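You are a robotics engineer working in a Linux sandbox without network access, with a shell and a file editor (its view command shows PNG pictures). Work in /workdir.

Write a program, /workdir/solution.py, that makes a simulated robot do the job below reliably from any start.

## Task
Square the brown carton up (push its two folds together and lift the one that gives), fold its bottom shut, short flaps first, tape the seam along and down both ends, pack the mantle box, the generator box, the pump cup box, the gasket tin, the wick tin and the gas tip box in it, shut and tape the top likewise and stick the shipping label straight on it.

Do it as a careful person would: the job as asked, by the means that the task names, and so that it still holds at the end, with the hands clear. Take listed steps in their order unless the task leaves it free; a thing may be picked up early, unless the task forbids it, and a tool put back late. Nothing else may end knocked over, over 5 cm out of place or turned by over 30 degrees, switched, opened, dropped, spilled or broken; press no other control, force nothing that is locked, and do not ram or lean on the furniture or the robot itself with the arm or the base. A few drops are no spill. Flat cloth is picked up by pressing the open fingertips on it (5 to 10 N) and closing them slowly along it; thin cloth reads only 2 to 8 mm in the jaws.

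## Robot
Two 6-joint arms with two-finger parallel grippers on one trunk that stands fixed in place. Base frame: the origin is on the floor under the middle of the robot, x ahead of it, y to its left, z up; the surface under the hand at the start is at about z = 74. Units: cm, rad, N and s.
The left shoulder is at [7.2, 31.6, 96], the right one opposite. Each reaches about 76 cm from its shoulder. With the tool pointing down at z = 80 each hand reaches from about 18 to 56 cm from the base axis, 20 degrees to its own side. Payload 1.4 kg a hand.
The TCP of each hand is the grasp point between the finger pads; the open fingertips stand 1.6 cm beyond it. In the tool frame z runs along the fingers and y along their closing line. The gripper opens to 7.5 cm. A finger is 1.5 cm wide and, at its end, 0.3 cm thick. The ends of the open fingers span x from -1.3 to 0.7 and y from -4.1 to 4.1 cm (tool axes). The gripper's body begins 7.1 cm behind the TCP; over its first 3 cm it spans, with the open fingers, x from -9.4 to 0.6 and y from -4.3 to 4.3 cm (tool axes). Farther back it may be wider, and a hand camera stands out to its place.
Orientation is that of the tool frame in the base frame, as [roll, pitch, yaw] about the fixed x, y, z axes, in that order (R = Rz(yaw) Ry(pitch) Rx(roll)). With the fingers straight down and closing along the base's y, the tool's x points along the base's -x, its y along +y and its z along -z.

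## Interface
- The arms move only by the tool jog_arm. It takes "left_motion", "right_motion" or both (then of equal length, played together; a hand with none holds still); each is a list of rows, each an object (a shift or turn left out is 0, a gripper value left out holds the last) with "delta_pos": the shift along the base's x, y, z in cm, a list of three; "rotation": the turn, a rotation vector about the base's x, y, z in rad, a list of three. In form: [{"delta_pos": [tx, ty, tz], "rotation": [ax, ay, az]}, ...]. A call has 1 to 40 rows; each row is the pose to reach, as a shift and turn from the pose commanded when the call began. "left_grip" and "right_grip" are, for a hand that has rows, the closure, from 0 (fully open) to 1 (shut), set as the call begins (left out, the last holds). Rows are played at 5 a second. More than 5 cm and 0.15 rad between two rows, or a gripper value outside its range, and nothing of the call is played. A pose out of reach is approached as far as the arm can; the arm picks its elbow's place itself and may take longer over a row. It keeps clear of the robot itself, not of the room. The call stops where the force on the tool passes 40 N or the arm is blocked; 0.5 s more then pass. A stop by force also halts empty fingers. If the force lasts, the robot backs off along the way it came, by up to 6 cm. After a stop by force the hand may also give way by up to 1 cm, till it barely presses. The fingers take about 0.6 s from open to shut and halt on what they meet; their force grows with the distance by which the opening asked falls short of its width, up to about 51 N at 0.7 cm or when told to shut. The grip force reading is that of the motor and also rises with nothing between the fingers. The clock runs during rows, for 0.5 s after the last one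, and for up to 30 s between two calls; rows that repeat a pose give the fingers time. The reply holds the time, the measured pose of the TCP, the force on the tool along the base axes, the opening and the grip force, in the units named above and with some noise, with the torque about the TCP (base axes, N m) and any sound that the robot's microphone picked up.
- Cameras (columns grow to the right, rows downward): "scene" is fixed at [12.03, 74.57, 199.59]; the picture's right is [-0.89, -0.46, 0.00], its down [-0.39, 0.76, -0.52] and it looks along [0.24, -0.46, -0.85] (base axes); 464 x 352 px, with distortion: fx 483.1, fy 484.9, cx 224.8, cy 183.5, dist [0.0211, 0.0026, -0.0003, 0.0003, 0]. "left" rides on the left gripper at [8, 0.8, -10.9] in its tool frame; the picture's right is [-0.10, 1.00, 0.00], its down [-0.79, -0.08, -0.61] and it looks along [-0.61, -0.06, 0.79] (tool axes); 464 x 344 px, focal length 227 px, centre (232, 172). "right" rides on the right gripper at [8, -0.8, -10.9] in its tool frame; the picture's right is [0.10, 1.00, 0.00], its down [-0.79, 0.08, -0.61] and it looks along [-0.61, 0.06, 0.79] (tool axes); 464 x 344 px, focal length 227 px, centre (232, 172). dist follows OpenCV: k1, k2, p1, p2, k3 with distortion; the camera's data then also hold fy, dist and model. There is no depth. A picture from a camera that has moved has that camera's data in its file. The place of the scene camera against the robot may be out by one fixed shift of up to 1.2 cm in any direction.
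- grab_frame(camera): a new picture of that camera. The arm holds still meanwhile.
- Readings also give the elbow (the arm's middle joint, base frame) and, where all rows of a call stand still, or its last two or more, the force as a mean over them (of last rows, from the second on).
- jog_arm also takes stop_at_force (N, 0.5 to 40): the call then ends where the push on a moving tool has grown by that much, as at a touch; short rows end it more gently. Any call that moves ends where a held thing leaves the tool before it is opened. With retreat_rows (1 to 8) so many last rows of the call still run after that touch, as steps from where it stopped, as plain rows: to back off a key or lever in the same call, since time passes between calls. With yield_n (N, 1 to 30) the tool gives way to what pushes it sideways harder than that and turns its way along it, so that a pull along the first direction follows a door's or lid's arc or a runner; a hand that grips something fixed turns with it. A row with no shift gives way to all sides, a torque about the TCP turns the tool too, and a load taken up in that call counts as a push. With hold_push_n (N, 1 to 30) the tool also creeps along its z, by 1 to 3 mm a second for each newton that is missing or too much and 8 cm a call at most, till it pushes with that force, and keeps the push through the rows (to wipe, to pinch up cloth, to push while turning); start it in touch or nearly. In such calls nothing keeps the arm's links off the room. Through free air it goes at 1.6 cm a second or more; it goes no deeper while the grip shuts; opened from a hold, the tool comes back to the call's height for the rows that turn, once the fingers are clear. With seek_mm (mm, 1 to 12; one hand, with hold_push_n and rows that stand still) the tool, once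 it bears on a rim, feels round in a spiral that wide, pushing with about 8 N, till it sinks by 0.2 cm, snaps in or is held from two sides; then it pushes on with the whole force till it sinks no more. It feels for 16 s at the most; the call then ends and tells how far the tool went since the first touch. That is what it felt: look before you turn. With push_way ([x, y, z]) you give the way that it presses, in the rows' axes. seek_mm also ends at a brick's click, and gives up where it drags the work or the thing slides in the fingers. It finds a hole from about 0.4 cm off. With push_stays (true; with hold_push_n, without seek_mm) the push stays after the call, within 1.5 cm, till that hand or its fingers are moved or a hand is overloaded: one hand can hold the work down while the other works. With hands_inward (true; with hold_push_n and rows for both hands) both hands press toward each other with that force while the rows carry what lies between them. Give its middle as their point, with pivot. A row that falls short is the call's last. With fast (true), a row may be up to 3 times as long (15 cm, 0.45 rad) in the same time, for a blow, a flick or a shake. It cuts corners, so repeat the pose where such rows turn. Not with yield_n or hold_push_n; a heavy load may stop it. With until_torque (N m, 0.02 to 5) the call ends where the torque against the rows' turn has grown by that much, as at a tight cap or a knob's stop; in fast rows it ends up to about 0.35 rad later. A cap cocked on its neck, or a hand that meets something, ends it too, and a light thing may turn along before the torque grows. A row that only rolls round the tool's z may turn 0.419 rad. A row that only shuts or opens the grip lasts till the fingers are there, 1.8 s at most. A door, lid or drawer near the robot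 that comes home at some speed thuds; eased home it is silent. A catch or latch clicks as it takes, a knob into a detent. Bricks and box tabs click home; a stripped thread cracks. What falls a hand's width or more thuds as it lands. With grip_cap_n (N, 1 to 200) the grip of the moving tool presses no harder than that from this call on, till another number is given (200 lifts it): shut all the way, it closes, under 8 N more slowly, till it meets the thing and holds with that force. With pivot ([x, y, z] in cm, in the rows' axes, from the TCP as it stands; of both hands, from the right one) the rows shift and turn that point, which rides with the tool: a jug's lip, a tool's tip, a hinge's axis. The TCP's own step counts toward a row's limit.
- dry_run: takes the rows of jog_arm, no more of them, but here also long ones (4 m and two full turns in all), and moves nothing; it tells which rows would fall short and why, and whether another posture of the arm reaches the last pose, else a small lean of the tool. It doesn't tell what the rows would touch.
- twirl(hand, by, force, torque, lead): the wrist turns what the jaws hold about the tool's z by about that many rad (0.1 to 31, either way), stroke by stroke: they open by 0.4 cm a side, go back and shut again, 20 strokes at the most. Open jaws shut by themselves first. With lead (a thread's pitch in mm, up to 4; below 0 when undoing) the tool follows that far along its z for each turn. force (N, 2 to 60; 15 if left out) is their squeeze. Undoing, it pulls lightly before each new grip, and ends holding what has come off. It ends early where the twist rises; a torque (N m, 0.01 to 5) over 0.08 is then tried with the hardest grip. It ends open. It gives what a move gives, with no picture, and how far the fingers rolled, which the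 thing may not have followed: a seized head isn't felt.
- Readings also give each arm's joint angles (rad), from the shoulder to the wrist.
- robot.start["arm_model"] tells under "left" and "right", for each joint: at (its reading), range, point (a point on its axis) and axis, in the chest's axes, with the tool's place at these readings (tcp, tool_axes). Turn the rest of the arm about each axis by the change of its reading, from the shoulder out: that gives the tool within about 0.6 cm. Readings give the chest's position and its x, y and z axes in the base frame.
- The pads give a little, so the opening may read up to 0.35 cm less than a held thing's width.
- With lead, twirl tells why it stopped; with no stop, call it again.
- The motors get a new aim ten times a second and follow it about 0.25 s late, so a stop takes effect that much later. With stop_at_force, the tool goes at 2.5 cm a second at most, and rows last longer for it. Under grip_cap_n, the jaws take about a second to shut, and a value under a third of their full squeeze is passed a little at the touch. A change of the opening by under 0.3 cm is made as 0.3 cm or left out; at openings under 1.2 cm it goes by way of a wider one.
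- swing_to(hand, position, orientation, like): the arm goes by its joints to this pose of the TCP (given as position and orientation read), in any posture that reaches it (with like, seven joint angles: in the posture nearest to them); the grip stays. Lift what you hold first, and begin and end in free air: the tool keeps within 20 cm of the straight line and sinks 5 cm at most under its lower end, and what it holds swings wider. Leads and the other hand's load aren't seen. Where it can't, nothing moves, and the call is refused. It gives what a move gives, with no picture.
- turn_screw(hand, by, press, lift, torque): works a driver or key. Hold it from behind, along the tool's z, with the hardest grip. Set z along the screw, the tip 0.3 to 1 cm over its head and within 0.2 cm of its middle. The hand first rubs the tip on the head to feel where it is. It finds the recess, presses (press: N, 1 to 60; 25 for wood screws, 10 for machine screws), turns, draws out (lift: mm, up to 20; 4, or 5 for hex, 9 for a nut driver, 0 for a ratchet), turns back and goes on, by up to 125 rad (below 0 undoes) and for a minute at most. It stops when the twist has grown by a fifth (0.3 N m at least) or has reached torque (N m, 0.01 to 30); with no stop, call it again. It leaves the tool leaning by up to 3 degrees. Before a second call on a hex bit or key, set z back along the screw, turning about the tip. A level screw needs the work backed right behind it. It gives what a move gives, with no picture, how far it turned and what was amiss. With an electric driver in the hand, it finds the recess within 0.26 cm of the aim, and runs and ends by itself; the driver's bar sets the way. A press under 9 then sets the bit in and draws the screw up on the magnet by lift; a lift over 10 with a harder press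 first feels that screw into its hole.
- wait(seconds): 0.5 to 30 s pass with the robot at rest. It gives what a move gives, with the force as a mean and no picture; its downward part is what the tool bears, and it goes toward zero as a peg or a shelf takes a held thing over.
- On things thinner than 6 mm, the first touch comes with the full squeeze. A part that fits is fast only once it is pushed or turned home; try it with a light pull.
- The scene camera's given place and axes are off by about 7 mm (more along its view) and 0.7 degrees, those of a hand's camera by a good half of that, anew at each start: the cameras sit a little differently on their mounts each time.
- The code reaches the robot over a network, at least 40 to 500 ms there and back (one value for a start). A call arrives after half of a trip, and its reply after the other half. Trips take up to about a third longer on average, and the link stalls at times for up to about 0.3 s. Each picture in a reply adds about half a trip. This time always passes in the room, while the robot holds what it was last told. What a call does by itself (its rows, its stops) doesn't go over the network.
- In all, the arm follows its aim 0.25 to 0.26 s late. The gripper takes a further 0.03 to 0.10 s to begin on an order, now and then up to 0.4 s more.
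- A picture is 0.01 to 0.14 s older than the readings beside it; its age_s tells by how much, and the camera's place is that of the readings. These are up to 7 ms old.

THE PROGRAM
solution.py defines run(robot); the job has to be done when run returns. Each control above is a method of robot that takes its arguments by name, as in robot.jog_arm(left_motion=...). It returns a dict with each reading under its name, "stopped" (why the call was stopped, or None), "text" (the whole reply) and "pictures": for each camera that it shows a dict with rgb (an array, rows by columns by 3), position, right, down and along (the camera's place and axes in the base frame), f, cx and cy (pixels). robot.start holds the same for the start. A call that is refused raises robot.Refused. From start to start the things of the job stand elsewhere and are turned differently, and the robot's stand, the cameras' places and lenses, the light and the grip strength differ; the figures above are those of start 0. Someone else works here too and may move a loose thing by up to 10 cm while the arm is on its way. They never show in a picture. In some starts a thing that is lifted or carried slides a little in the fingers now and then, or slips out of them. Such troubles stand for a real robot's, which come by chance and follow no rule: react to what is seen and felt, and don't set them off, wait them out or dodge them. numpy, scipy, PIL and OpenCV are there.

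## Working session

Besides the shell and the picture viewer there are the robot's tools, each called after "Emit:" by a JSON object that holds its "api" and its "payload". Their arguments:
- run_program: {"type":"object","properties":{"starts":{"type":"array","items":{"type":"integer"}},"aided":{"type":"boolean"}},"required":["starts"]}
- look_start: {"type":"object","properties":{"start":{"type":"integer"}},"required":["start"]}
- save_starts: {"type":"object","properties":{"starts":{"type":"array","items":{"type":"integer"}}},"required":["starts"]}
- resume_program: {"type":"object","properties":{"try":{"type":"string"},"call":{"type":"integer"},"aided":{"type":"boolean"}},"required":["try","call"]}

Start 0 reads:
clock: 0.0
left_position: [18.42, 53.32, 102.94]
left_orientation: [3.126, -0.002, -3.138]
left_contact_force: [1.0, 0.2, -0.8]
left_wrist_torque: [0.02, 0.02, 0.04]
left_gripper_width: 7.5
left_gripper_force: 0.0
left_joint angles: [-0.939, 0.065, 0.0, 1.564, 1.503, 1.581, -0.935]
left_elbow: [8.2, 33.01, 122.3]
right_position: [27.09, 2.06, 96.89]
right_orientation: [3.135, -0.005, -3.137]
right_contact_force: [-0.8, 0.1, 0.7]
right_wrist_torque: [0.0, -0.01, 0.0]
right_gripper_width: 7.5
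right_gripper_force: 0.2
right_joint angles: [0.897, 0.552, 0.0, 1.164, 1.424, 1.562, 0.892]
right_elbow: [15.91, -17.61, 118.49]
chest position: [-0.0, -0.0, 95.98]
chest axes: [[1.0, 0.0, 0.0], [0.0, 1.0, 0.0], [0.0, 0.0, 1.0]]
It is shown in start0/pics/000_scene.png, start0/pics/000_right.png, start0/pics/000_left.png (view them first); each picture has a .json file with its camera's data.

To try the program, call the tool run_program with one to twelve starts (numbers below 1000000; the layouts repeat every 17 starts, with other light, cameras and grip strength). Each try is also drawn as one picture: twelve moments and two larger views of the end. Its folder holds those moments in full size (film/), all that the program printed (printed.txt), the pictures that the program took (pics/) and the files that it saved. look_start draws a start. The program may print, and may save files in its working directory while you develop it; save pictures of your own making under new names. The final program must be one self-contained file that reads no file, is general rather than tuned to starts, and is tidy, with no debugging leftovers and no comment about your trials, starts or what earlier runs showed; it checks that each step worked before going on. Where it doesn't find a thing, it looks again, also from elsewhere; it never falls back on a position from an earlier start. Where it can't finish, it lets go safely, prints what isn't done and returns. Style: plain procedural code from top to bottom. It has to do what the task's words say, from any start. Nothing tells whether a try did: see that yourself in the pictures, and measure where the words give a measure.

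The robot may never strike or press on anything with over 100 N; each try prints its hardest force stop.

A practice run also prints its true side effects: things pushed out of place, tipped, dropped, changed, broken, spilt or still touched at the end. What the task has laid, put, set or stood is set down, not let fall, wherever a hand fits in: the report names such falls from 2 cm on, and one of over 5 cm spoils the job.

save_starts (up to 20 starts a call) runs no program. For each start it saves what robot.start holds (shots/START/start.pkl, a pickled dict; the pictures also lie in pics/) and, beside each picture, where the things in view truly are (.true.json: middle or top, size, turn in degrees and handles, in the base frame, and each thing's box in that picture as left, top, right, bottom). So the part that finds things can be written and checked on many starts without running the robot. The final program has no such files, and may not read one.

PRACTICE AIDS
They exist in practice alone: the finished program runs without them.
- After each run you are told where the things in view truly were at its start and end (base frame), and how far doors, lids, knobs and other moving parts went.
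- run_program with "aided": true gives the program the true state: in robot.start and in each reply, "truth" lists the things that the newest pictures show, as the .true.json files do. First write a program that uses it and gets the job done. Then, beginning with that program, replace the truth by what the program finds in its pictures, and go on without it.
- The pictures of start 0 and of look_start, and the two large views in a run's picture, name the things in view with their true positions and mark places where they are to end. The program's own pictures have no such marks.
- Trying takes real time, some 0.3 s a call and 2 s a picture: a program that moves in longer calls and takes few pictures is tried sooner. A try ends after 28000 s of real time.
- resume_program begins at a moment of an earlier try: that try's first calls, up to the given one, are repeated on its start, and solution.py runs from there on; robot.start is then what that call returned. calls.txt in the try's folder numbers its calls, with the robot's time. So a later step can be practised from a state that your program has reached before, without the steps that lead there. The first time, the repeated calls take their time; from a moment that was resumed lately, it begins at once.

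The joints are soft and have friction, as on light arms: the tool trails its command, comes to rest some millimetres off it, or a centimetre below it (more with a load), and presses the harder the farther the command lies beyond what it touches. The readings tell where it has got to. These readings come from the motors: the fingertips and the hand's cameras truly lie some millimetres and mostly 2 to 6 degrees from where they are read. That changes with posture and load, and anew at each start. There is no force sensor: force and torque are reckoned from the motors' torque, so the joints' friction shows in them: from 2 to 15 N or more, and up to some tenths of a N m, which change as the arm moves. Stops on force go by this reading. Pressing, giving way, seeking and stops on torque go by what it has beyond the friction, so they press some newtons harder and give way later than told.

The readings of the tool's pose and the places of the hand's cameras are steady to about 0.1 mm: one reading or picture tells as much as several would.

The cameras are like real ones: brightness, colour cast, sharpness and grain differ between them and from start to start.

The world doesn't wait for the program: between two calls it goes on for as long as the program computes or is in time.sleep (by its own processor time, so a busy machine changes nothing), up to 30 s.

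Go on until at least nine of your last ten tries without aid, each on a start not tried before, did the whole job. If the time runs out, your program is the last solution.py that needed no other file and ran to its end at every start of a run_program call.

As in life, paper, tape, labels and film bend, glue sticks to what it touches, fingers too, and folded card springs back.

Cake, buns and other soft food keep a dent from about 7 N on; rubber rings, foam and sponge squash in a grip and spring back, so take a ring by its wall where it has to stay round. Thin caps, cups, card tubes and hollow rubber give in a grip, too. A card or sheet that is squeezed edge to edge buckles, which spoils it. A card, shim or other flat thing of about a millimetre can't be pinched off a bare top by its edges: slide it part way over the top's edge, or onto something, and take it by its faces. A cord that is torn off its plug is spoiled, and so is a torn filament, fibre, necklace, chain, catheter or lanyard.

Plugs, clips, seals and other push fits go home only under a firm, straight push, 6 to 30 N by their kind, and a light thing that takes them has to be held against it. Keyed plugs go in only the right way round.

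```bash
cd /workdir; ls -laR . | head -50; nproc; free -g; python3 -V; for f in start0/pics/*.json; do echo $f; cat $f; echo; done
```

```text
.:
total 16
drwxr-xr-x  4 agent agent 4096 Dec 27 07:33 .
drwxr-xr-x 22 root  root  4096 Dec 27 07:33 ..
drwxr-xr-x  2 agent agent 4096 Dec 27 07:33 pics
drwxr-xr-x  3 agent agent 4096 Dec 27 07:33 start0

./pics:
total 8
drwxr-xr-x 2 agent agent 4096 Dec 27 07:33 .
drwxr-xr-x 4 agent agent 4096 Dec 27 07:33 ..

./start0:
total 12
drwxr-xr-x 3 agent agent 4096 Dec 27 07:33 .
drwxr-xr-x 4 agent agent 4096 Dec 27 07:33 ..
drwxr-xr-x 2 agent agent 4096 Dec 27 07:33 pics

./start0/pics:
total 748
drwxr-xr-x 2 agent agent   4096 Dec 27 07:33 .
drwxr-xr-x 3 agent agent   4096 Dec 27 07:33 ..
-rw-r--r-- 1 agent agent    194 Jan  1  1970 000_left.json
-rw-r--r-- 1 agent agent 217669 Jan  1  1970 000_left.png
-rw-r--r-- 1 agent agent    193 Jan  1  1970 000_right.json
-rw-r--r-- 1 agent agent 261675 Jan  1  1970 000_right.png
-rw-r--r-- 1 agent agent    275 Jan  1  1970 000_scene.json
-rw-r--r-- 1 agent agent 261055 Jan  1  1970 000_scene.png
2
               total        used        free      shared  buff/cache   available
Mem:               3           0           3           0           0           3
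Swap:              0           0           0
Python 3.13.15
start0/pics/000_left.json
{"position": [10.32, 53.94, 113.89], "right": [0.0919, 0.9957, 0.0141], "down": [0.7882, -0.0814, 0.61], "along": [0.6085, -0.045, -0.7923], "f": 227.2, "cx": 232.0, "cy": 172.0, "age_s": 0.029}
start0/pics/000_right.json
{"position": [19.14, 1.17, 107.85], "right": [-0.1037, 0.9946, 0.0062], "down": [0.7895, 0.0785, 0.6087], "along": [0.605, 0.068, -0.7934], "f": 227.2, "cx": 232.0, "cy": 172.0, "age_s": 0.022}
start0/pics/000_scene.json
{"position": [12.03, 74.57, 199.59], "right": [-0.8891, -0.4576, 0.0], "down": [-0.3911, 0.7598, -0.5193], "along": [0.2377, -0.4618, -0.8546], "f": 483.1, "cx": 224.8, "cy": 183.5, "fy": 484.9, "dist": [0.0211, 0.0026, -0.0003, 0.0003, 0], "model": "radial", "age_s": 0.069}
```

View /workdir/start0/pics/000_scene.png

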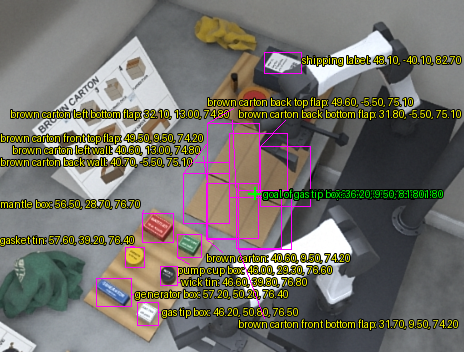

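View /workdir/start0/pics/000_right.png

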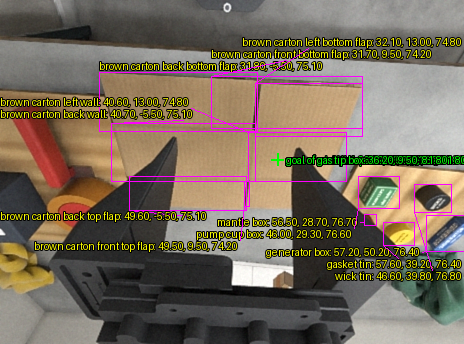

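View /workdir/start0/pics/000_left.png

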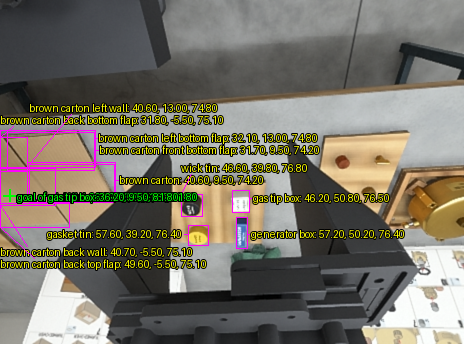

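Emit:
{"api": "save_starts", "payload": {"starts": [0,1,2,3,4,5,6,7,8,9,10,11,12,13,14,15,16]}}

```text
shots/0: start.pkl, pics/000_scene.true.json, pics/000_right.true.json, pics/000_left.true.json
shots/1: start.pkl, pics/000_scene.true.json, pics/000_right.true.json, pics/000_left.true.json
shots/2: start.pkl, pics/000_scene.true.json, pics/000_right.true.json, pics/000_left.true.json
shots/3: start.pkl, pics/000_scene.true.json, pics/000_right.true.json, pics/000_left.true.json
shots/4: start.pkl, pics/000_scene.true.json, pics/000_right.true.json, pics/000_left.true.json
shots/5: start.pkl, pics/000_scene.true.json, pics/000_right.true.json, pics/000_left.true.json
shots/6: start.pkl, pics/000_scene.true.json, pics/000_right.true.json, pics/000_left.true.json
shots/7: start.pkl, pics/000_scene.true.json, pics/000_right.true.json, pics/000_left.true.json
shots/8: start.pkl, pics/000_scene.true.json, pics/000_right.true.json, pics/000_left.true.json
shots/9: start.pkl, pics/000_scene.true.json, pics/000_right.true.json, pics/000_left.true.json
shots/10: start.pkl, pics/000_scene.true.json, pics/000_right.true.json, pics/000_left.true.json
shots/11: start.pkl, pics/000_scene.true.json, pics/000_right.true.json, pics/000_left.true.json
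shots/12: start.pkl, pics/000_scene.true.json, pics/000_right.true.json, pics/000_left.true.json
shots/13: start.pkl, pics/000_scene.true.json, pics/000_right.true.json, pics/000_left.true.json
shots/14: start.pkl, pics/000_scene.true.json, pics/000_right.true.json, pics/000_left.true.json
shots/15: start.pkl, pics/000_scene.true.json, pics/000_right.true.json, pics/000_left.true.json
shots/16: start.pkl, pics/000_scene.true.json, pics/000_right.true.json, pics/000_left.true.json
```

Emit:
{"api": "look_start", "payload": {"start": 1}}

```text
clock: 0.0
left_position: [19.36, 52.96, 96.56]
left_orientation: [3.138, 0.0, -3.136]
left_contact_force: [0.1, 0.7, 0.2]
left_wrist_torque: [0.0, 0.03, 0.02]
left_gripper_width: 7.5
left_gripper_force: 0.1
left_joint angles: [-0.911, 0.068, 0.0, 1.812, 1.258, 1.573, -0.906]
left_elbow: [8.28, 33.0, 122.3]
right_position: [27.1, -2.41, 98.88]
right_orientation: [3.133, -0.004, -3.137]
right_contact_force: [-0.6, -0.1, -0.3]
right_wrist_torque: [0.04, -0.02, 0.04]
right_gripper_width: 7.5
right_gripper_force: 0.1
right_joint angles: [0.822, 0.405, 0.0, 1.302, 1.429, 1.562, 0.815]
right_elbow: [14.39, -20.88, 120.31]
chest position: [0.01, 0.0, 95.99]
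chest axes: [[1.0, 0.0, 0.0], [0.0, 1.0, 0.0], [0.0, 0.0, 1.0]]
pictures: runs/002_start1/pics/000_scene.png, runs/002_start1/pics/000_right.png, runs/002_start1/pics/000_left.png
```

```bash
cd /workdir; ls -R shots/0; cat shots/0/pics/000_scene.true.json; echo; python3 -c "
import pickle
s=pickle.load(open('shots/0/start.pkl','rb'))
for k,v in s.items():
    if k=='pictures':
        for c,p in v.items(): print(c,{a:(b if a!='rgb' else b.shape) for a,b in p.items()})
    else: print(k,':',v)
"
```

```text
shots/0:
pics
start.pkl

shots/0/pics:
000_left.json
000_left.png
000_left.true.json
000_right.json
000_right.png
000_right.true.json
000_scene.json
000_scene.png
000_scene.true.json
{"time_s": 0.0, "things": [{"name": "brown carton", "centre": [40.6, 9.5, 74.2], "size": [22.0, 10.1, 0.4], "yaw": -90.0, "tilt": 0, "foot_top_z": [74.0, 74.3], "box": [206, 183, 238, 239]}, {"name": "mantle box", "centre": [56.5, 28.7, 76.7], "size": [7.0, 5.0, 3.0], "yaw": 175.0, "tilt": 0, "foot_top_z": [75.2, 78.2], "box": [142, 213, 173, 242]}, {"name": "brown carton inside", "top": [36.2, 9.5, 81.8], "size": [20.8, 13.8], "yaw": -90.0}, {"name": "generator box", "centre": [57.2, 50.2, 76.4], "size": [9.0, 2.6, 2.4], "yaw": 175.0, "tilt": 0, "foot_top_z": [75.2, 77.6], "box": [96, 278, 131, 306]}, {"name": "pump cup box", "centre": [46.0, 29.3, 76.6], "size": [5.0, 4.0, 2.8], "yaw": 179.0, "tilt": 0, "foot_top_z": [75.2, 78.0], "box": [177, 234, 201, 257]}, {"name": "gasket tin", "centre": [57.6, 39.2, 76.4], "size": [5.0, 5.0, 2.4], "yaw": 175.0, "tilt": 0, "foot_top_z": [75.2, 77.6], "box": [125, 247, 144, 267]}, {"name": "wick tin", "centre": [46.6, 39.8, 76.8], "size": [4.2, 4.2, 3.2], "yaw": 179.0, "tilt": 0, "foot_top_z": [75.2, 78.4], "box": [160, 266, 177, 285]}, {"name": "gas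 tip box", "centre": [46.2, 50.8, 76.5], "size": [4.2, 3.6, 2.6], "yaw": 179.0, "tilt": 0, "foot_top_z": [75.2, 77.8], "box": [137, 302, 158, 325]}, {"name": "shipping label", "centre": [48.1, -40.1, 82.7], "size": [7.6, 11.4, 0.0], "yaw": -91.0, "tilt": 0, "foot_top_z": [82.6, 82.8], "box": [264, 52, 301, 73]}, {"name": "brown carton back bottom flap", "centre": [31.8, -5.5, 75.1], "handles": [[28.8, -9.1, 75.1]], "moves": "turns", "axis": [0.0, -1.0, 0.0], "pivot": [35.6, -5.5, 75.1], "now": 0.0, "shut_open": [90.0, 0.0], "box": [260, 146, 310, 206]}, {"name": "brown carton front bottom flap", "centre": [31.7, 9.5, 74.2], "handles": [[28.7, 13.0, 74.2]], "moves": "turns", "axis": [0.0, 1.0, 0.0], "pivot": [35.5, 9.5, 74.2], "now": 0.0, "shut_open": [90.0, 0.0], "box": [238, 190, 291, 249]}, {"name": "brown carton left bottom flap", "centre": [32.1, 13.0, 74.8], "handles": [[29.1, 10.6, 74.9]], "moves": "turns", "axis": [0.0, -1.0, 0.03], "pivot": [35.9, 13.0, 74.8], "now": 0.0, "shut_open": [90.0, 0.0], "box": [236, 197, 281, 248]}, {"name": "brown carton back wall", "centre": [40.7, -5.5, 75.1], "moves": "turns", "axis": [-1.0, 0.0, 0.0], "pivot": [40.7, -16.5, 74.9], "now": 178.0, "shut_open": [90.0, 0.0], "box": [229, 133, 287, 197]}, {"name": "brown carton left wall", "centre": [40.6, 13.0, 74.8], "moves": "turns", "axis": [-1.0, 0.0, 0.0], "pivot": [40.6, 5.5, 74.9], "now": 2.0, "shut_open": [90.0, 0.0], "box": [207, 183, 258, 238]}, {"name": "brown carton back top flap", "centre": [49.6, -5.5, 75.1], "handles": [[52.5, -5.5, 75.1]], "moves": "turns", "axis": [0.0, 1.0, 0.0], "pivot": [45.7, -5.5, 75.1], "now": 0.0, "shut_open": [90.0, 0.0], "box": [207, 123, 259, 183]}, {"name": "brown carton front top flap", "centre": [49.5, 9.5, 74.2], "handles": [[52.5, 9.5, 74.2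]], "moves": "turns", "axis": [0.0, -1.0, 0.0], "pivot": [45.7, 9.5, 74.2], "now": 0.0, "shut_open": [90.0, 0.0], "box": [183, 173, 229, 223]}]}
stopped : None
text : clock: 0.0
left_position: [18.42, 53.32, 102.94]
left_orientation: [3.126, -0.002, -3.138]
left_contact_force: [1.0, 0.2, -0.8]
left_wrist_torque: [0.02, 0.02, 0.04]
left_gripper_width: 7.5
left_gripper_force: 0.0
left_joint angles: [-0.939, 0.065, 0.0, 1.564, 1.503, 1.581, -0.935]
left_elbow: [8.2, 33.01, 122.3]
right_position: [27.09, 2.06, 96.89]
right_orientation: [3.135, -0.005, -3.137]
right_contact_force: [-0.8, 0.1, 0.7]
right_wrist_torque: [0.0, -0.01, 0.0]
right_gripper_width: 7.5
right_gripper_force: 0.2
right_joint angles: [0.897, 0.552, 0.0, 1.164, 1.424, 1.562, 0.892]
right_elbow: [15.91, -17.61, 118.49]
chest position: [-0.0, -0.0, 95.98]
chest axes: [[1.0, 0.0, 0.0], [0.0, 1.0, 0.0], [0.0, 0.0, 1.0]]
clock : 0.0
left_position : [18.42, 53.32, 102.94]
left_orientation : [3.126, -0.002, -3.138]
left_contact_force : [1.0, 0.2, -0.8]
left_wrist_torque : [0.02, 0.02, 0.04]
left_gripper_width : 7.5
left_gripper_force : 0.0
left_joint angles : [-0.939, 0.065, 0.0, 1.564, 1.503, 1.581, -0.935]
left_elbow : [8.2, 33.01, 122.3]
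right_position : [27.09, 2.06, 96.89]
right_orientation : [3.135, -0.005, -3.137]
right_contact_force : [-0.8, 0.1, 0.7]
right_wrist_torque : [0.0, -0.01, 0.0]
right_gripper_width : 7.5
right_gripper_force : 0.2
right_joint angles : [0.897, 0.552, 0.0, 1.164, 1.424, 1.562, 0.892]
right_elbow : [15.91, -17.61, 118.49]
chest position : [-0.0, -0.0, 95.98]
chest axes : [[1.0, 0.0, 0.0], [0.0, 1.0, 0.0], [0.0, 0.0, 1.0]]
scene {'position': array([ 12.03,  74.57, 199.59]), 'right': array([-0.8891, -0.4576,  0.    ]), 'down': array([-0.3911,  0.7598, -0.5193]), 'along': array([ 0.2377, -0.4618, -0.8546]), 'f': 483.1, 'cx': 224.8, 'cy': 183.5, 'fy': 484.9, 'dist': array([ 0.0211,  0.0026, -0.0003,  0.0003,  0.    ]), 'model': 'radial', 'age_s': 0.069, 'rgb': (352, 464, 3)}
right {'position': array([ 19.14,   1.17, 107.85]), 'right': array([-0.1037,  0.9946,  0.0062]), 'down': array([0.7895, 0.0785, 0.6087]), 'along': array([ 0.605 ,  0.068 , -0.7934]), 'f': 227.2, 'cx': 232.0, 'cy': 172.0, 'age_s': 0.022, 'rgb': (344, 464, 3)}
left {'position': array([ 10.32,  53.94, 113.89]), 'right': array([0.0919, 0.9957, 0.0141]), 'down': array([ 0.7882, -0.0814,  0.61  ]), 'along': array([ 0.6085, -0.045 , -0.7923]), 'f': 227.2, 'cx': 232.0, 'cy': 172.0, 'age_s': 0.029, 'rgb': (344, 464, 3)}
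arm_model : {'left': {'at': [-0.93969, 0.06388, 0.0, 1.56347, 1.50255, 1.58162, -0.93585], 'range': [[-2.58309, 3.01942], [-1.53589, 2.05949], [0.0, 0.0], [0.03491, 3.05433], [-1.53589, 1.53589], [0.03491, 3.10669], [-2.05949, 2.05949]], 'point': [[6.0, 30.0, -4.09], [7.18, 31.61, 0.0], [7.18, 31.61, 0.0], [8.18, 32.98, 26.35], [22.81, 53.0, 30.95], [25.19, 56.26, 23.6], [22.85, 53.13, 20.02]], 'axis': [[0.0, 0.0, -1.0], [-0.8074, 0.59, 0.0], [0.0, 0.0, 0.0], [-0.8074, 0.59, 0.0], [-0.8074, 0.59, 0.0], [0.59, 0.8074, 0.0117], [0.0019, -0.0158, 0.9999]], 'slides': [False, False, False, False, False, False, False], 'tcp': [18.43, 53.32, 6.93], 'tool_axes': [[-1.0, -0.004, 0.0018], [-0.004, 0.9999, 0.0158], [-0.0019, 0.0158, -0.9999]]}, 'right': {'at': [0.8964, 0.55083, 0.0, 1.16466, 1.42401, 1.56224, 0.89134], 'range': [[-2.58309, 3.01942], [-1.53589, 2.05949], [0.0, 0.0], [0.03491, 3.05433], [-1.53589, 1.53589], [0.03491, 3.10669], [-2.05949, 2.05949]], 'point': [[6.0, -30.0, -4.09], [7.25, -28.44, 0.0], [7.25, -28.44, 0.0], [15.88, -17.65, 22.5], [31.56, 1.97, 24.9], [34.03, 5.06, 17.51], [31.55, 2.0, 13.97]], 'axis': [[0.0, 0.0, 1.0], [-0.781, 0.6245, 0.0], [0.0, 0.0, 0.0], [-0.781, 0.6245, 0.0], [-0.781, 0.6245, 0.0], [-0.6245, -0.781, -0.0022], [-0.0054, 0.0071, -1.0]], 'slides': [False, False, False, False, False, False, False], 'tcp': [27.08, 2.07, 0.9], 'tool_axes': [[-1.0, -0.005, 0.0053], [-0.0049, 1.0, 0.0071], [-0.0054, 0.0071, -1.0]]}}
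```

```bash
cd /workdir; mkdir -p v; python3 -c "
import pickle,cv2,numpy as np
s=pickle.load(open('shots/0/start.pkl','rb'))
for c,p in s['pictures'].items():
    cv2.imwrite('v/s0_%s.png'%c,cv2.resize(p['rgb'][:,:,::-1],None,fx=3,fy=3,interpolation=cv2.INTER_CUBIC))
"
```

```text
(no output)
```

View /workdir/v/s0_scene.png

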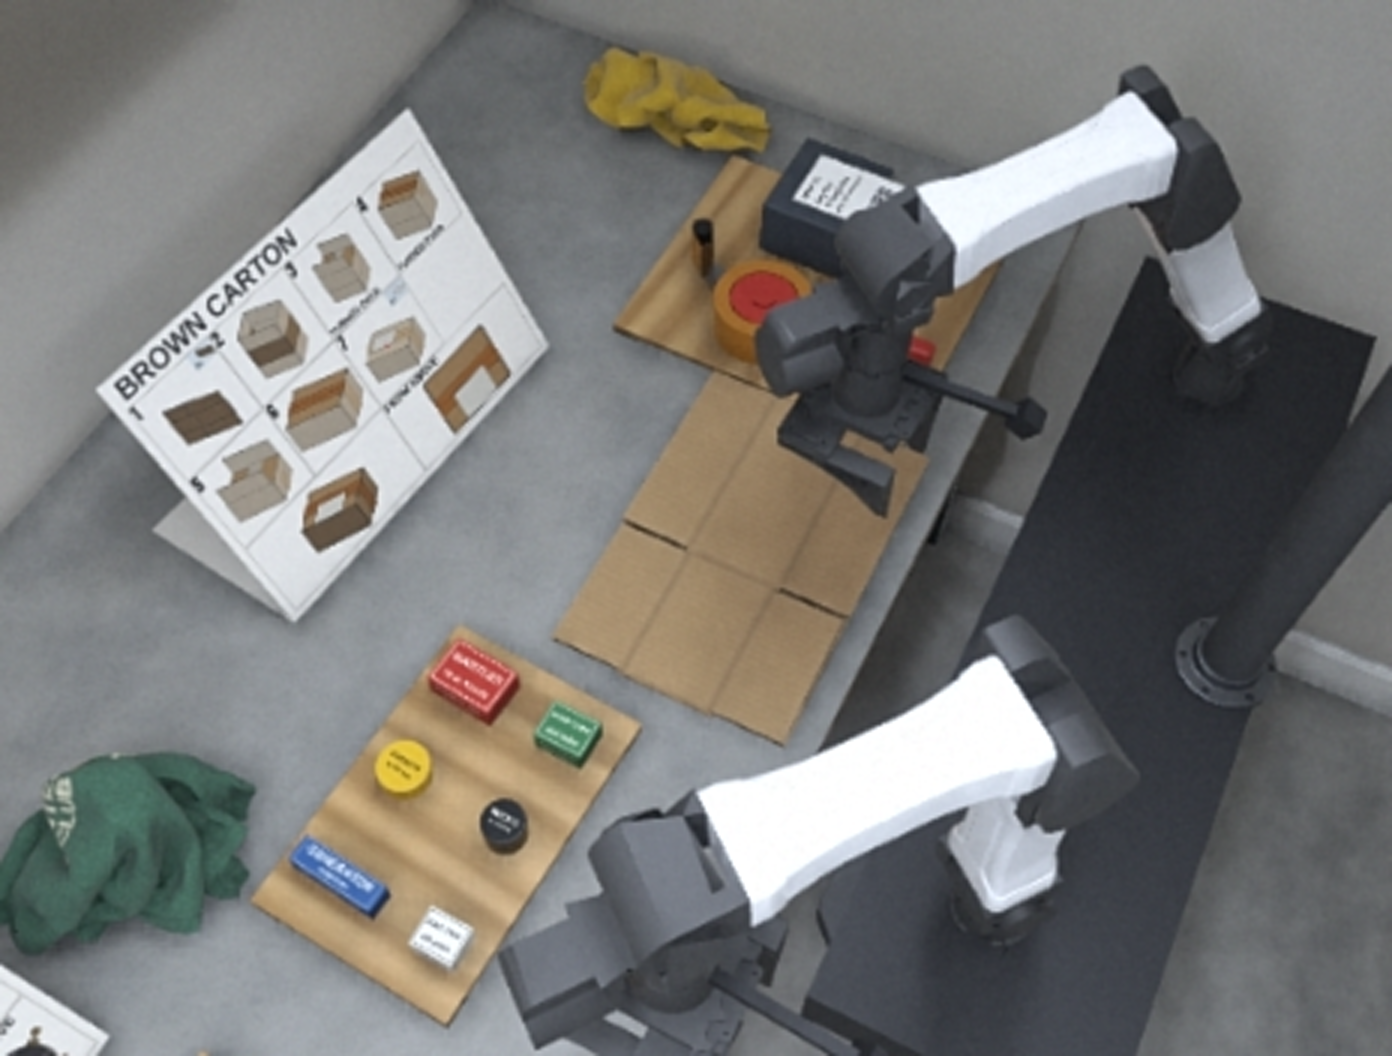

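View /workdir/v/s0_right.png

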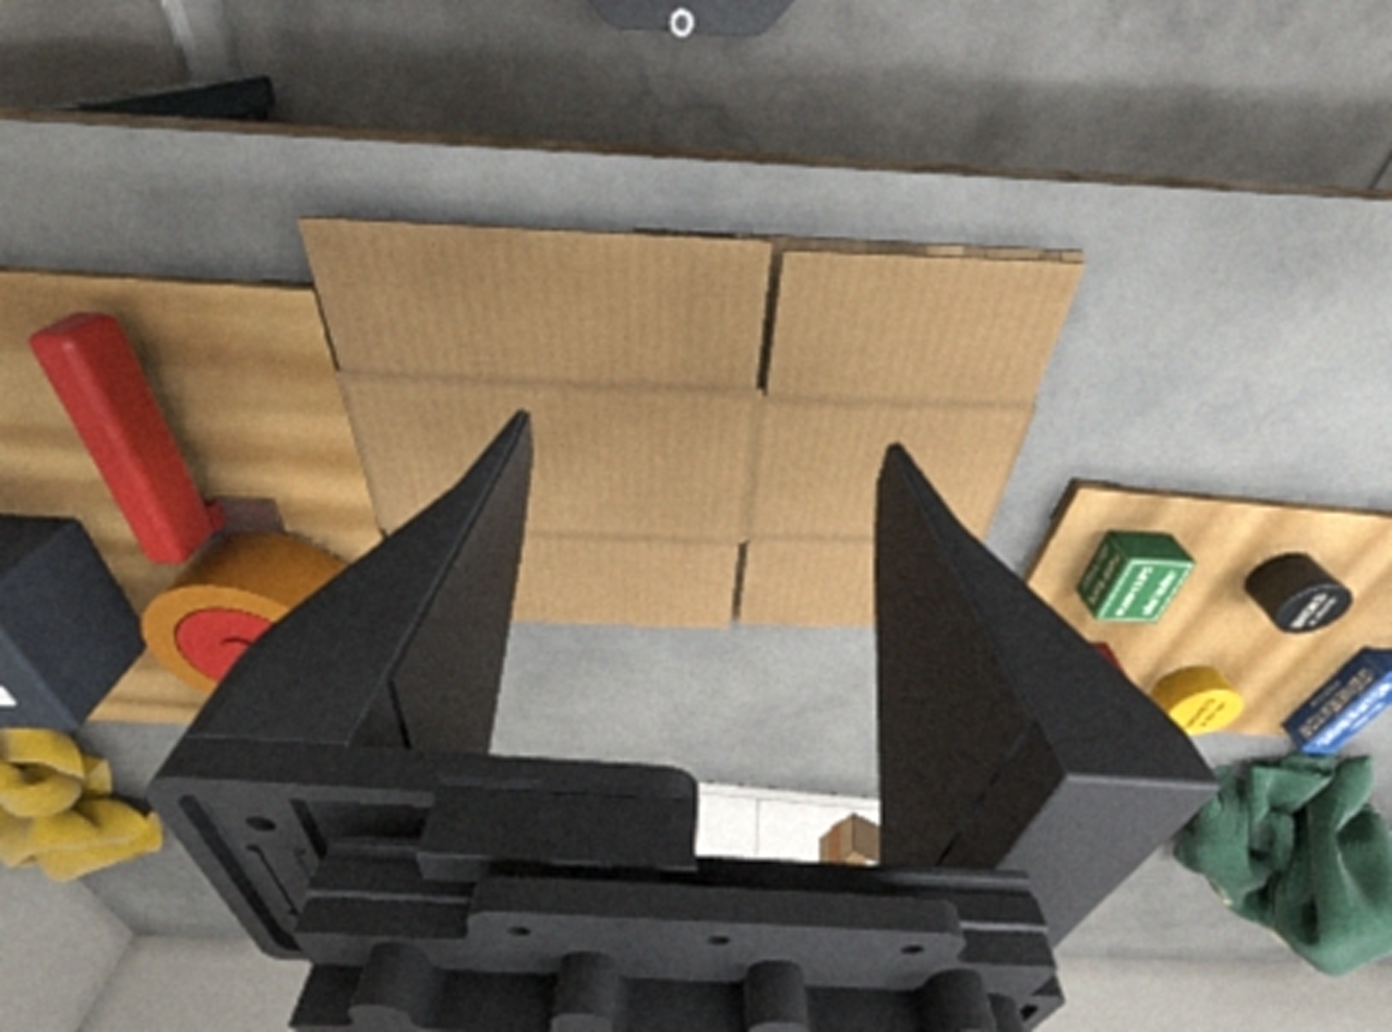

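```bash
cd /workdir; python3 -c "
import pickle,cv2,numpy as np,json
ims=[]
for i in range(17):
    s=pickle.load(open('shots/%d/start.pkl'%i,'rb'))
    im=s['pictures']['scene']['rgb'][:,:,::-1].copy()
    cv2.putText(im,str(i),(5,25),0,0.9,(0,255,255),2)
    ims.append(im)
    t={}
    for c in ['scene','left','right']:
        for o in json.load(open('shots/%d/pics/000_%s.true.json'%(i,c)))['things']: t[o['name']]=o
    print(i, s['left_position'], s['right_position'], s['pictures']['scene']['position'])
    for n,o in t.items():
        if 'flap' in n or 'wall' in n: continue
        print('   ',n,o.get('centre',o.get('top')),o['size'],o['yaw'])
ims.append(ims[0]*0)
cv2.imwrite('v/all1.png',np.vstack([np.hstack(ims[i*3:i*3+3]) for i in range(3)]))
cv2.imwrite('v/all2.png',np.vstack([np.hstack(ims[i*3:i*3+3]) for i in range(3,6)]))
"
```

```text
0 [18.42, 53.32, 102.94] [27.09, 2.06, 96.89] [ 12.03  74.57 199.59]
    brown carton [40.6, 9.5, 74.2] [22.0, 10.1, 0.4] -90.0
    mantle box [56.5, 28.7, 76.7] [7.0, 5.0, 3.0] 175.0
    brown carton inside [36.2, 9.5, 81.8] [20.8, 13.8] -90.0
    generator box [57.2, 50.2, 76.4] [9.0, 2.6, 2.4] 175.0
    pump cup box [46.0, 29.3, 76.6] [5.0, 4.0, 2.8] 179.0
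    gasket tin [57.6, 39.2, 76.4] [5.0, 5.0, 2.4] 175.0
    wick tin [46.6, 39.8, 76.8] [4.2, 4.2, 3.2] 179.0
    gas tip box [46.2, 50.8, 76.5] [4.2, 3.6, 2.6] 179.0
    shipping label [48.1, -40.1, 82.7] [7.6, 11.4, 0.0] -91.0
1 [19.36, 52.96, 96.56] [27.1, -2.41, 98.88] [ 12.7   79.36 199.25]
    brown carton [51.4, 10.1, 74.2] [22.0, 10.1, 0.4] -88.0
    mantle box [43.4, 39.2, 76.7] [7.0, 5.0, 3.0] 67.0
    brown carton inside [46.9, 9.9, 81.8] [20.8, 13.8] -88.0
    generator box [63.7, 32.1, 76.4] [9.0, 2.6, 2.4] 68.0
    pump cup box [47.1, 49.1, 76.6] [5.0, 4.0, 2.8] 72.0
    gasket tin [53.0, 35.1, 76.4] [5.0, 5.0, 2.4] 67.0
    wick tin [56.9, 45.4, 76.8] [4.2, 4.2, 3.2] 72.0
    gas tip box [67.6, 42.4, 76.5] [4.2, 3.6, 2.6] 72.0
    shipping label [54.4, -39.9, 82.7] [7.6, 11.4, 0.0] -89.0
    red tape gun [53.5, -24.4, 78.1] [30.7, 12.5, 5.8] 1.0
2 [22.24, 50.33, 100.67] [27.09, -2.68, 96.87] [ 26.15  -8.02 190.97]
    brown carton [47.0, -0.2, 74.2] [22.0, 10.1, 0.4] -90.0
    mantle box [56.9, 23.1, 76.7] [7.0, 5.0, 3.0] 168.0
    brown carton inside [42.5, -0.2, 81.8] [20.8, 13.8] -90.0
    generator box [60.3, 44.3, 76.4] [9.0, 2.6, 2.4] 168.0
    pump cup box [46.6, 25.0, 76.6] [5.0, 4.0, 2.8] 172.0
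    gasket tin [59.3, 33.3, 76.4] [5.0, 5.0, 2.4] 167.0
    wick tin [48.5, 35.3, 76.8] [4.2, 4.2, 3.2] 172.0
    gas tip box [49.5, 46.3, 76.5] [4.2, 3.6, 2.6] 172.0
    shipping label [51.0, -51.5, 82.7] [7.6, 11.4, 0.0] -90.0
    copper reserve cap [42.5, 61.2, 76.1] [2.3, 2.3, 1.8] -90.0
3 [29.17, 26.54, 101.19] [27.31, -1.87, 96.81] [  4.13   4.48 181.78]
    mantle box [52.8, 36.8, 76.7] [7.0, 5.0, 3.0] -110.0
    brown carton inside [35.7, 4.9, 81.8] [20.8, 13.8] -106.0
    generator box [32.2, 42.9, 76.4] [9.0, 2.6, 2.4] -110.0
    pump cup box [49.6, 26.8, 76.6] [5.0, 4.0, 2.8] -106.0
    gasket tin [43.0, 40.5, 76.4] [5.0, 5.0, 2.4] -110.0
    wick tin [39.6, 30.0, 76.8] [4.2, 4.2, 3.2] -106.0
    gas tip box [28.8, 32.5, 76.5] [4.2, 3.6, 2.6] -105.0
    shipping label [39.0, -53.0, 82.7] [7.6, 11.4, 0.0] -90.0
    order board [40.8, 35.4, 74.6] [21.0, 32.0, 1.2] -108.0
4 [15.95, 53.74, 96.6] [27.19, 2.71, 96.8] [ 21.3   31.63 184.29]
    brown carton [41.5, 10.4, 74.2] [22.0, 10.1, 0.4] -104.0
    mantle box [46.7, 37.8, 76.7] [7.0, 5.0, 3.0] -163.0
    brown carton inside [37.1, 11.5, 81.8] [20.8, 13.8] -104.0
    generator box [39.1, 57.9, 76.4] [9.0, 2.6, 2.4] -162.0
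    pump cup box [36.8, 34.3, 76.6] [5.0, 4.0, 2.8] -158.0
    gasket tin [43.7, 47.9, 76.4] [5.0, 5.0, 2.4] -163.0
    wick tin [33.3, 44.2, 76.8] [4.2, 4.2, 3.2] -158.0
    gas tip box [28.7, 54.3, 76.5] [4.2, 3.6, 2.6] -158.0
    shipping label [42.8, -41.4, 82.7] [7.6, 11.4, 0.0] -90.0
    copper reserve cap [32.5, 71.2, 76.1] [2.3, 2.3, 1.8] -90.0
5 [28.9, 17.14, 99.59] [27.21, -3.34, 99.27] [ -4.76 121.32 195.22]
    brown carton [34.4, -1.7, 74.2] [22.0, 10.1, 0.4] -103.0
    mantle box [33.5, 19.3, 76.7] [7.0, 5.0, 3.0] 123.0
    brown carton inside [30.0, -0.8, 81.8] [20.8, 13.8] -103.0
    generator box [50.8, 32.1, 76.4] [9.0, 2.6, 2.4] 123.0
    pump cup box [27.4, 27.9, 76.6] [5.0, 4.0, 2.8] 127.0
    gasket tin [42.4, 24.9, 76.4] [5.0, 5.0, 2.4] 123.0
    wick tin [36.0, 33.9, 76.8] [4.2, 4.2, 3.2] 127.0
    gas tip box [44.4, 41.1, 76.5] [4.2, 3.6, 2.6] 128.0
    shipping label [39.8, -58.0, 82.7] [7.6, 11.4, 0.0] -91.0
6 [26.93, 29.07, 102.41] [27.34, 0.94, 96.88] [ 23.95  20.54 182.07]
    mantle box [57.3, 40.2, 76.7] [7.0, 5.0, 3.0] -99.0
    brown carton inside [39.3, 7.7, 81.8] [20.8, 13.8] -93.0
    generator box [35.9, 42.5, 76.4] [9.0, 2.6, 2.4] -99.0
    pump cup box [55.9, 29.8, 76.6] [5.0, 4.0, 2.8] -95.0
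    gasket tin [46.9, 42.1, 76.4] [5.0, 5.0, 2.4] -100.0
    wick tin [45.5, 31.1, 76.8] [4.2, 4.2, 3.2] -95.0
    gas tip box [34.5, 31.6, 76.5] [4.2, 3.6, 2.6] -95.0
    shipping label [44.4, -46.3, 82.7] [7.6, 11.4, 0.0] -88.0
    order board [45.7, 36.7, 74.6] [21.0, 32.0, 1.2] -97.0
7 [30.32, 13.67, 99.81] [32.28, -8.87, 96.8] [-12.46 138.14 174.17]
    brown carton [40.4, -10.3, 74.2] [22.0, 10.1, 0.4] 13.0
    mantle box [56.5, 29.4, 76.7] [7.0, 5.0, 3.0] -145.0
    brown carton inside [41.4, -14.6, 81.8] [20.8, 13.8] 13.0
    generator box [43.2, 46.3, 76.4] [9.0, 2.6, 2.4] -145.0
    pump cup box [48.1, 23.1, 76.6] [5.0, 4.0, 2.8] -141.0
    gasket tin [50.6, 38.1, 76.4] [5.0, 5.0, 2.4] -145.0
    wick tin [41.8, 31.5, 76.8] [4.2, 4.2, 3.2] -141.0
    gas tip box [34.4, 39.7, 76.5] [4.2, 3.6, 2.6] -141.0
8 [27.25, 28.42, 102.83] [27.21, 0.12, 96.99] [  3.73  24.71 217.56]
    brown carton [37.0, 4.8, 74.2] [22.0, 10.1, 0.4] -90.0
    mantle box [28.3, 40.1, 76.7] [7.0, 5.0, 3.0] 70.0
    brown carton inside [32.5, 4.8, 81.8] [20.8, 13.8] -90.0
    generator box [48.8, 33.7, 76.4] [9.0, 2.6, 2.4] 70.0
    pump cup box [31.6, 50.0, 76.6] [5.0, 4.0, 2.8] 74.0
    gasket tin [38.1, 36.3, 76.4] [5.0, 5.0, 2.4] 69.0
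    wick tin [41.6, 46.7, 76.8] [4.2, 4.2, 3.2] 74.0
    gas tip box [52.3, 44.2, 76.5] [4.2, 3.6, 2.6] 74.0
    shipping label [41.0, -46.5, 82.7] [7.6, 11.4, 0.0] -90.0
9 [32.35, 23.02, 96.82] [26.49, -6.97, 96.81] [-71.68 143.71 210.95]
    brown carton [40.9, 0.1, 74.2] [22.0, 10.1, 0.4] -94.0
    mantle box [55.2, 25.6, 76.7] [7.0, 5.0, 3.0] -152.0
    brown carton inside [36.4, 0.4, 81.8] [20.8, 13.8] -94.0
    generator box [44.0, 43.9, 76.4] [9.0, 2.6, 2.4] -152.0
    pump cup box [46.2, 20.3, 76.6] [5.0, 4.0, 2.8] -148.0
    gasket tin [50.4, 34.9, 76.4] [5.0, 5.0, 2.4] -152.0
    wick tin [40.9, 29.4, 76.8] [4.2, 4.2, 3.2] -148.0
    gas tip box [34.5, 38.4, 76.5] [4.2, 3.6, 2.6] -147.0
    shipping label [47.5, -49.8, 82.7] [7.6, 11.4, 0.0] -90.0
    order board [45.4, 32.6, 74.6] [21.0, 32.0, 1.2] -150.0
10 [25.19, 47.8, 101.53] [29.99, -13.93, 96.91] [ 21.15  50.73 171.55]
    brown carton [45.4, -5.9, 74.2] [22.0, 10.1, 0.4] -86.0
    mantle box [56.6, 14.4, 76.7] [7.0, 5.0, 3.0] -172.0
    brown carton inside [40.9, -6.2, 81.8] [20.8, 13.8] -86.0
    generator box [52.2, 35.5, 76.4] [9.0, 2.6, 2.4] -171.0
    pump cup box [46.3, 12.5, 76.6] [5.0, 4.0, 2.8] -167.0
    gasket tin [55.2, 24.8, 76.4] [5.0, 5.0, 2.4] -172.0
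    wick tin [44.4, 22.8, 76.8] [4.2, 4.2, 3.2] -167.0
    gas tip box [41.4, 33.5, 76.5] [4.2, 3.6, 2.6] -167.0
    shipping label [52.7, -56.0, 82.7] [7.6, 11.4, 0.0] -89.0
    copper reserve cap [42.5, 56.2, 76.1] [2.3, 2.3, 1.8] -90.0
    winged air valve [42.5, 63.3, 76.2] [2.5, 1.3, 2.1] -90.0
11 [16.34, 53.58, 96.66] [27.04, 3.28, 96.97] [ 28.35  84.54 146.46]
    brown carton [39.3, 12.0, 74.2] [22.0, 10.1, 0.4] -90.0
    mantle box [55.1, 34.8, 76.7] [7.0, 5.0, 3.0] -161.0
    brown carton inside [34.9, 12.0, 81.8] [20.8, 13.8] -90.0
    generator box [46.9, 54.6, 76.4] [9.0, 2.6, 2.4] -161.0
    pump cup box [45.3, 31.0, 76.6] [5.0, 4.0, 2.8] -157.0
    gasket tin [51.8, 44.7, 76.4] [5.0, 5.0, 2.4] -161.0
    wick tin [41.5, 40.8, 76.8] [4.2, 4.2, 3.2] -157.0
    gas tip box [36.6, 50.7, 76.5] [4.2, 3.6, 2.6] -156.0
    shipping label [47.4, -41.4, 82.7] [7.6, 11.4, 0.0] -89.0
12 [15.99, 54.53, 96.8] [27.16, 3.39, 96.85] [ 21.71  69.82 167.2 ]
    brown carton [48.1, 15.7, 74.2] [22.0, 10.1, 0.4] -61.0
    mantle box [52.2, 62.1, 76.7] [7.0, 5.0, 3.0] -33.0
    brown carton inside [44.3, 13.5, 81.8] [20.8, 13.8] -61.0
    generator box [41.5, 43.4, 76.4] [9.0, 2.6, 2.4] -33.0
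    pump cup box [61.2, 56.7, 76.6] [5.0, 4.0, 2.8] -29.0
    gasket tin [46.3, 53.3, 76.4] [5.0, 5.0, 2.4] -33.0
    wick tin [55.8, 47.7, 76.8] [4.2, 4.2, 3.2] -29.0
    gas tip box [51.0, 37.7, 76.5] [4.2, 3.6, 2.6] -28.0
    shipping label [50.8, -36.5, 82.7] [7.6, 11.4, 0.0] -86.0
    red tape gun [49.1, -21.1, 78.1] [30.7, 12.5, 5.8] 4.0
13 [21.21, 51.11, 100.24] [26.82, -5.7, 99.86] [ 13.51  75.13 199.47]
    brown carton [50.5, 2.5, 74.2] [22.0, 10.1, 0.4] -98.0
    mantle box [62.1, 28.3, 76.7] [7.0, 5.0, 3.0] -161.0
    brown carton inside [46.0, 3.1, 81.8] [20.8, 13.8] -98.0
    generator box [53.9, 48.1, 76.4] [9.0, 2.6, 2.4] -161.0
    pump cup box [52.3, 24.5, 76.6] [5.0, 4.0, 2.8] -157.0
    gasket tin [58.8, 38.2, 76.4] [5.0, 5.0, 2.4] -161.0
    wick tin [48.5, 34.3, 76.8] [4.2, 4.2, 3.2] -157.0
    gas tip box [43.6, 44.2, 76.5] [4.2, 3.6, 2.6] -156.0
    shipping label [50.7, -50.2, 82.7] [7.6, 11.4, 0.0] -86.0
    copper reserve cap [42.5, 61.2, 76.1] [2.3, 2.3, 1.8] -90.0
    black outer flame cap [51.0, 61.2, 76.4] [3.0, 3.0, 2.4] -90.0
14 [17.73, 53.61, 96.77] [27.21, 2.81, 96.95] [-51.86 106.32 192.67]
    mantle box [47.7, 54.4, 76.7] [7.0, 5.0, 3.0] -23.0
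    brown carton inside [41.0, 11.0, 81.8] [20.8, 13.8] -95.0
    generator box [40.4, 34.1, 76.4] [9.0, 2.6, 2.4] -23.0
    pump cup box [57.5, 50.6, 76.6] [5.0, 4.0, 2.8] -19.0
    gasket tin [43.4, 44.8, 76.4] [5.0, 5.0, 2.4] -23.0
    wick tin [53.7, 40.8, 76.8] [4.2, 4.2, 3.2] -19.0
    gas tip box [50.7, 30.2, 76.5] [4.2, 3.6, 2.6] -18.0
    shipping label [49.1, -43.0, 82.7] [7.6, 11.4, 0.0] -91.0
15 [17.44, 53.21, 96.72] [27.4, -1.79, 96.82] [  3.96  90.6  184.94]
    brown carton [47.0, 9.8, 74.2] [22.0, 10.1, 0.4] -90.0
    mantle box [51.4, 33.1, 76.7] [7.0, 5.0, 3.0] 177.0
    brown carton inside [42.5, 9.8, 81.8] [20.8, 13.8] -90.0
    generator box [51.1, 54.6, 76.4] [9.0, 2.6, 2.4] 178.0
    pump cup box [40.9, 33.2, 76.6] [5.0, 4.0, 2.8] -178.0
    gasket tin [52.0, 43.6, 76.4] [5.0, 5.0, 2.4] 177.0
    wick tin [41.0, 43.7, 76.8] [4.2, 4.2, 3.2] -178.0
    gas tip box [40.1, 54.7, 76.5] [4.2, 3.6, 2.6] -178.0
    shipping label [51.0, -41.5, 82.7] [7.6, 11.4, 0.0] -90.0
    copper reserve cap [42.5, 71.2, 76.1] [2.3, 2.3, 1.8] -90.0
16 [33.82, 20.46, 96.83] [26.54, -7.07, 96.83] [-10.92  46.43 193.26]
    brown carton [40.2, -0.7, 74.2] [22.0, 10.1, 0.4] -91.0
    mantle box [56.8, 30.3, 76.7] [7.0, 5.0, 3.0] -96.0
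    brown carton inside [35.7, -0.7, 81.8] [20.8, 13.8] -91.0
    generator box [35.3, 31.3, 76.4] [9.0, 2.6, 2.4] -96.0
    pump cup box [56.0, 19.8, 76.6] [5.0, 4.0, 2.8] -92.0
    gasket tin [46.3, 31.5, 76.4] [5.0, 5.0, 2.4] -96.0
    wick tin [45.6, 20.5, 76.8] [4.2, 4.2, 3.2] -92.0
    gas tip box [34.5, 20.3, 76.5] [4.2, 3.6, 2.6] -91.0
    order board [45.5, 26.0, 74.6] [21.0, 32.0, 1.2] -94.0
```

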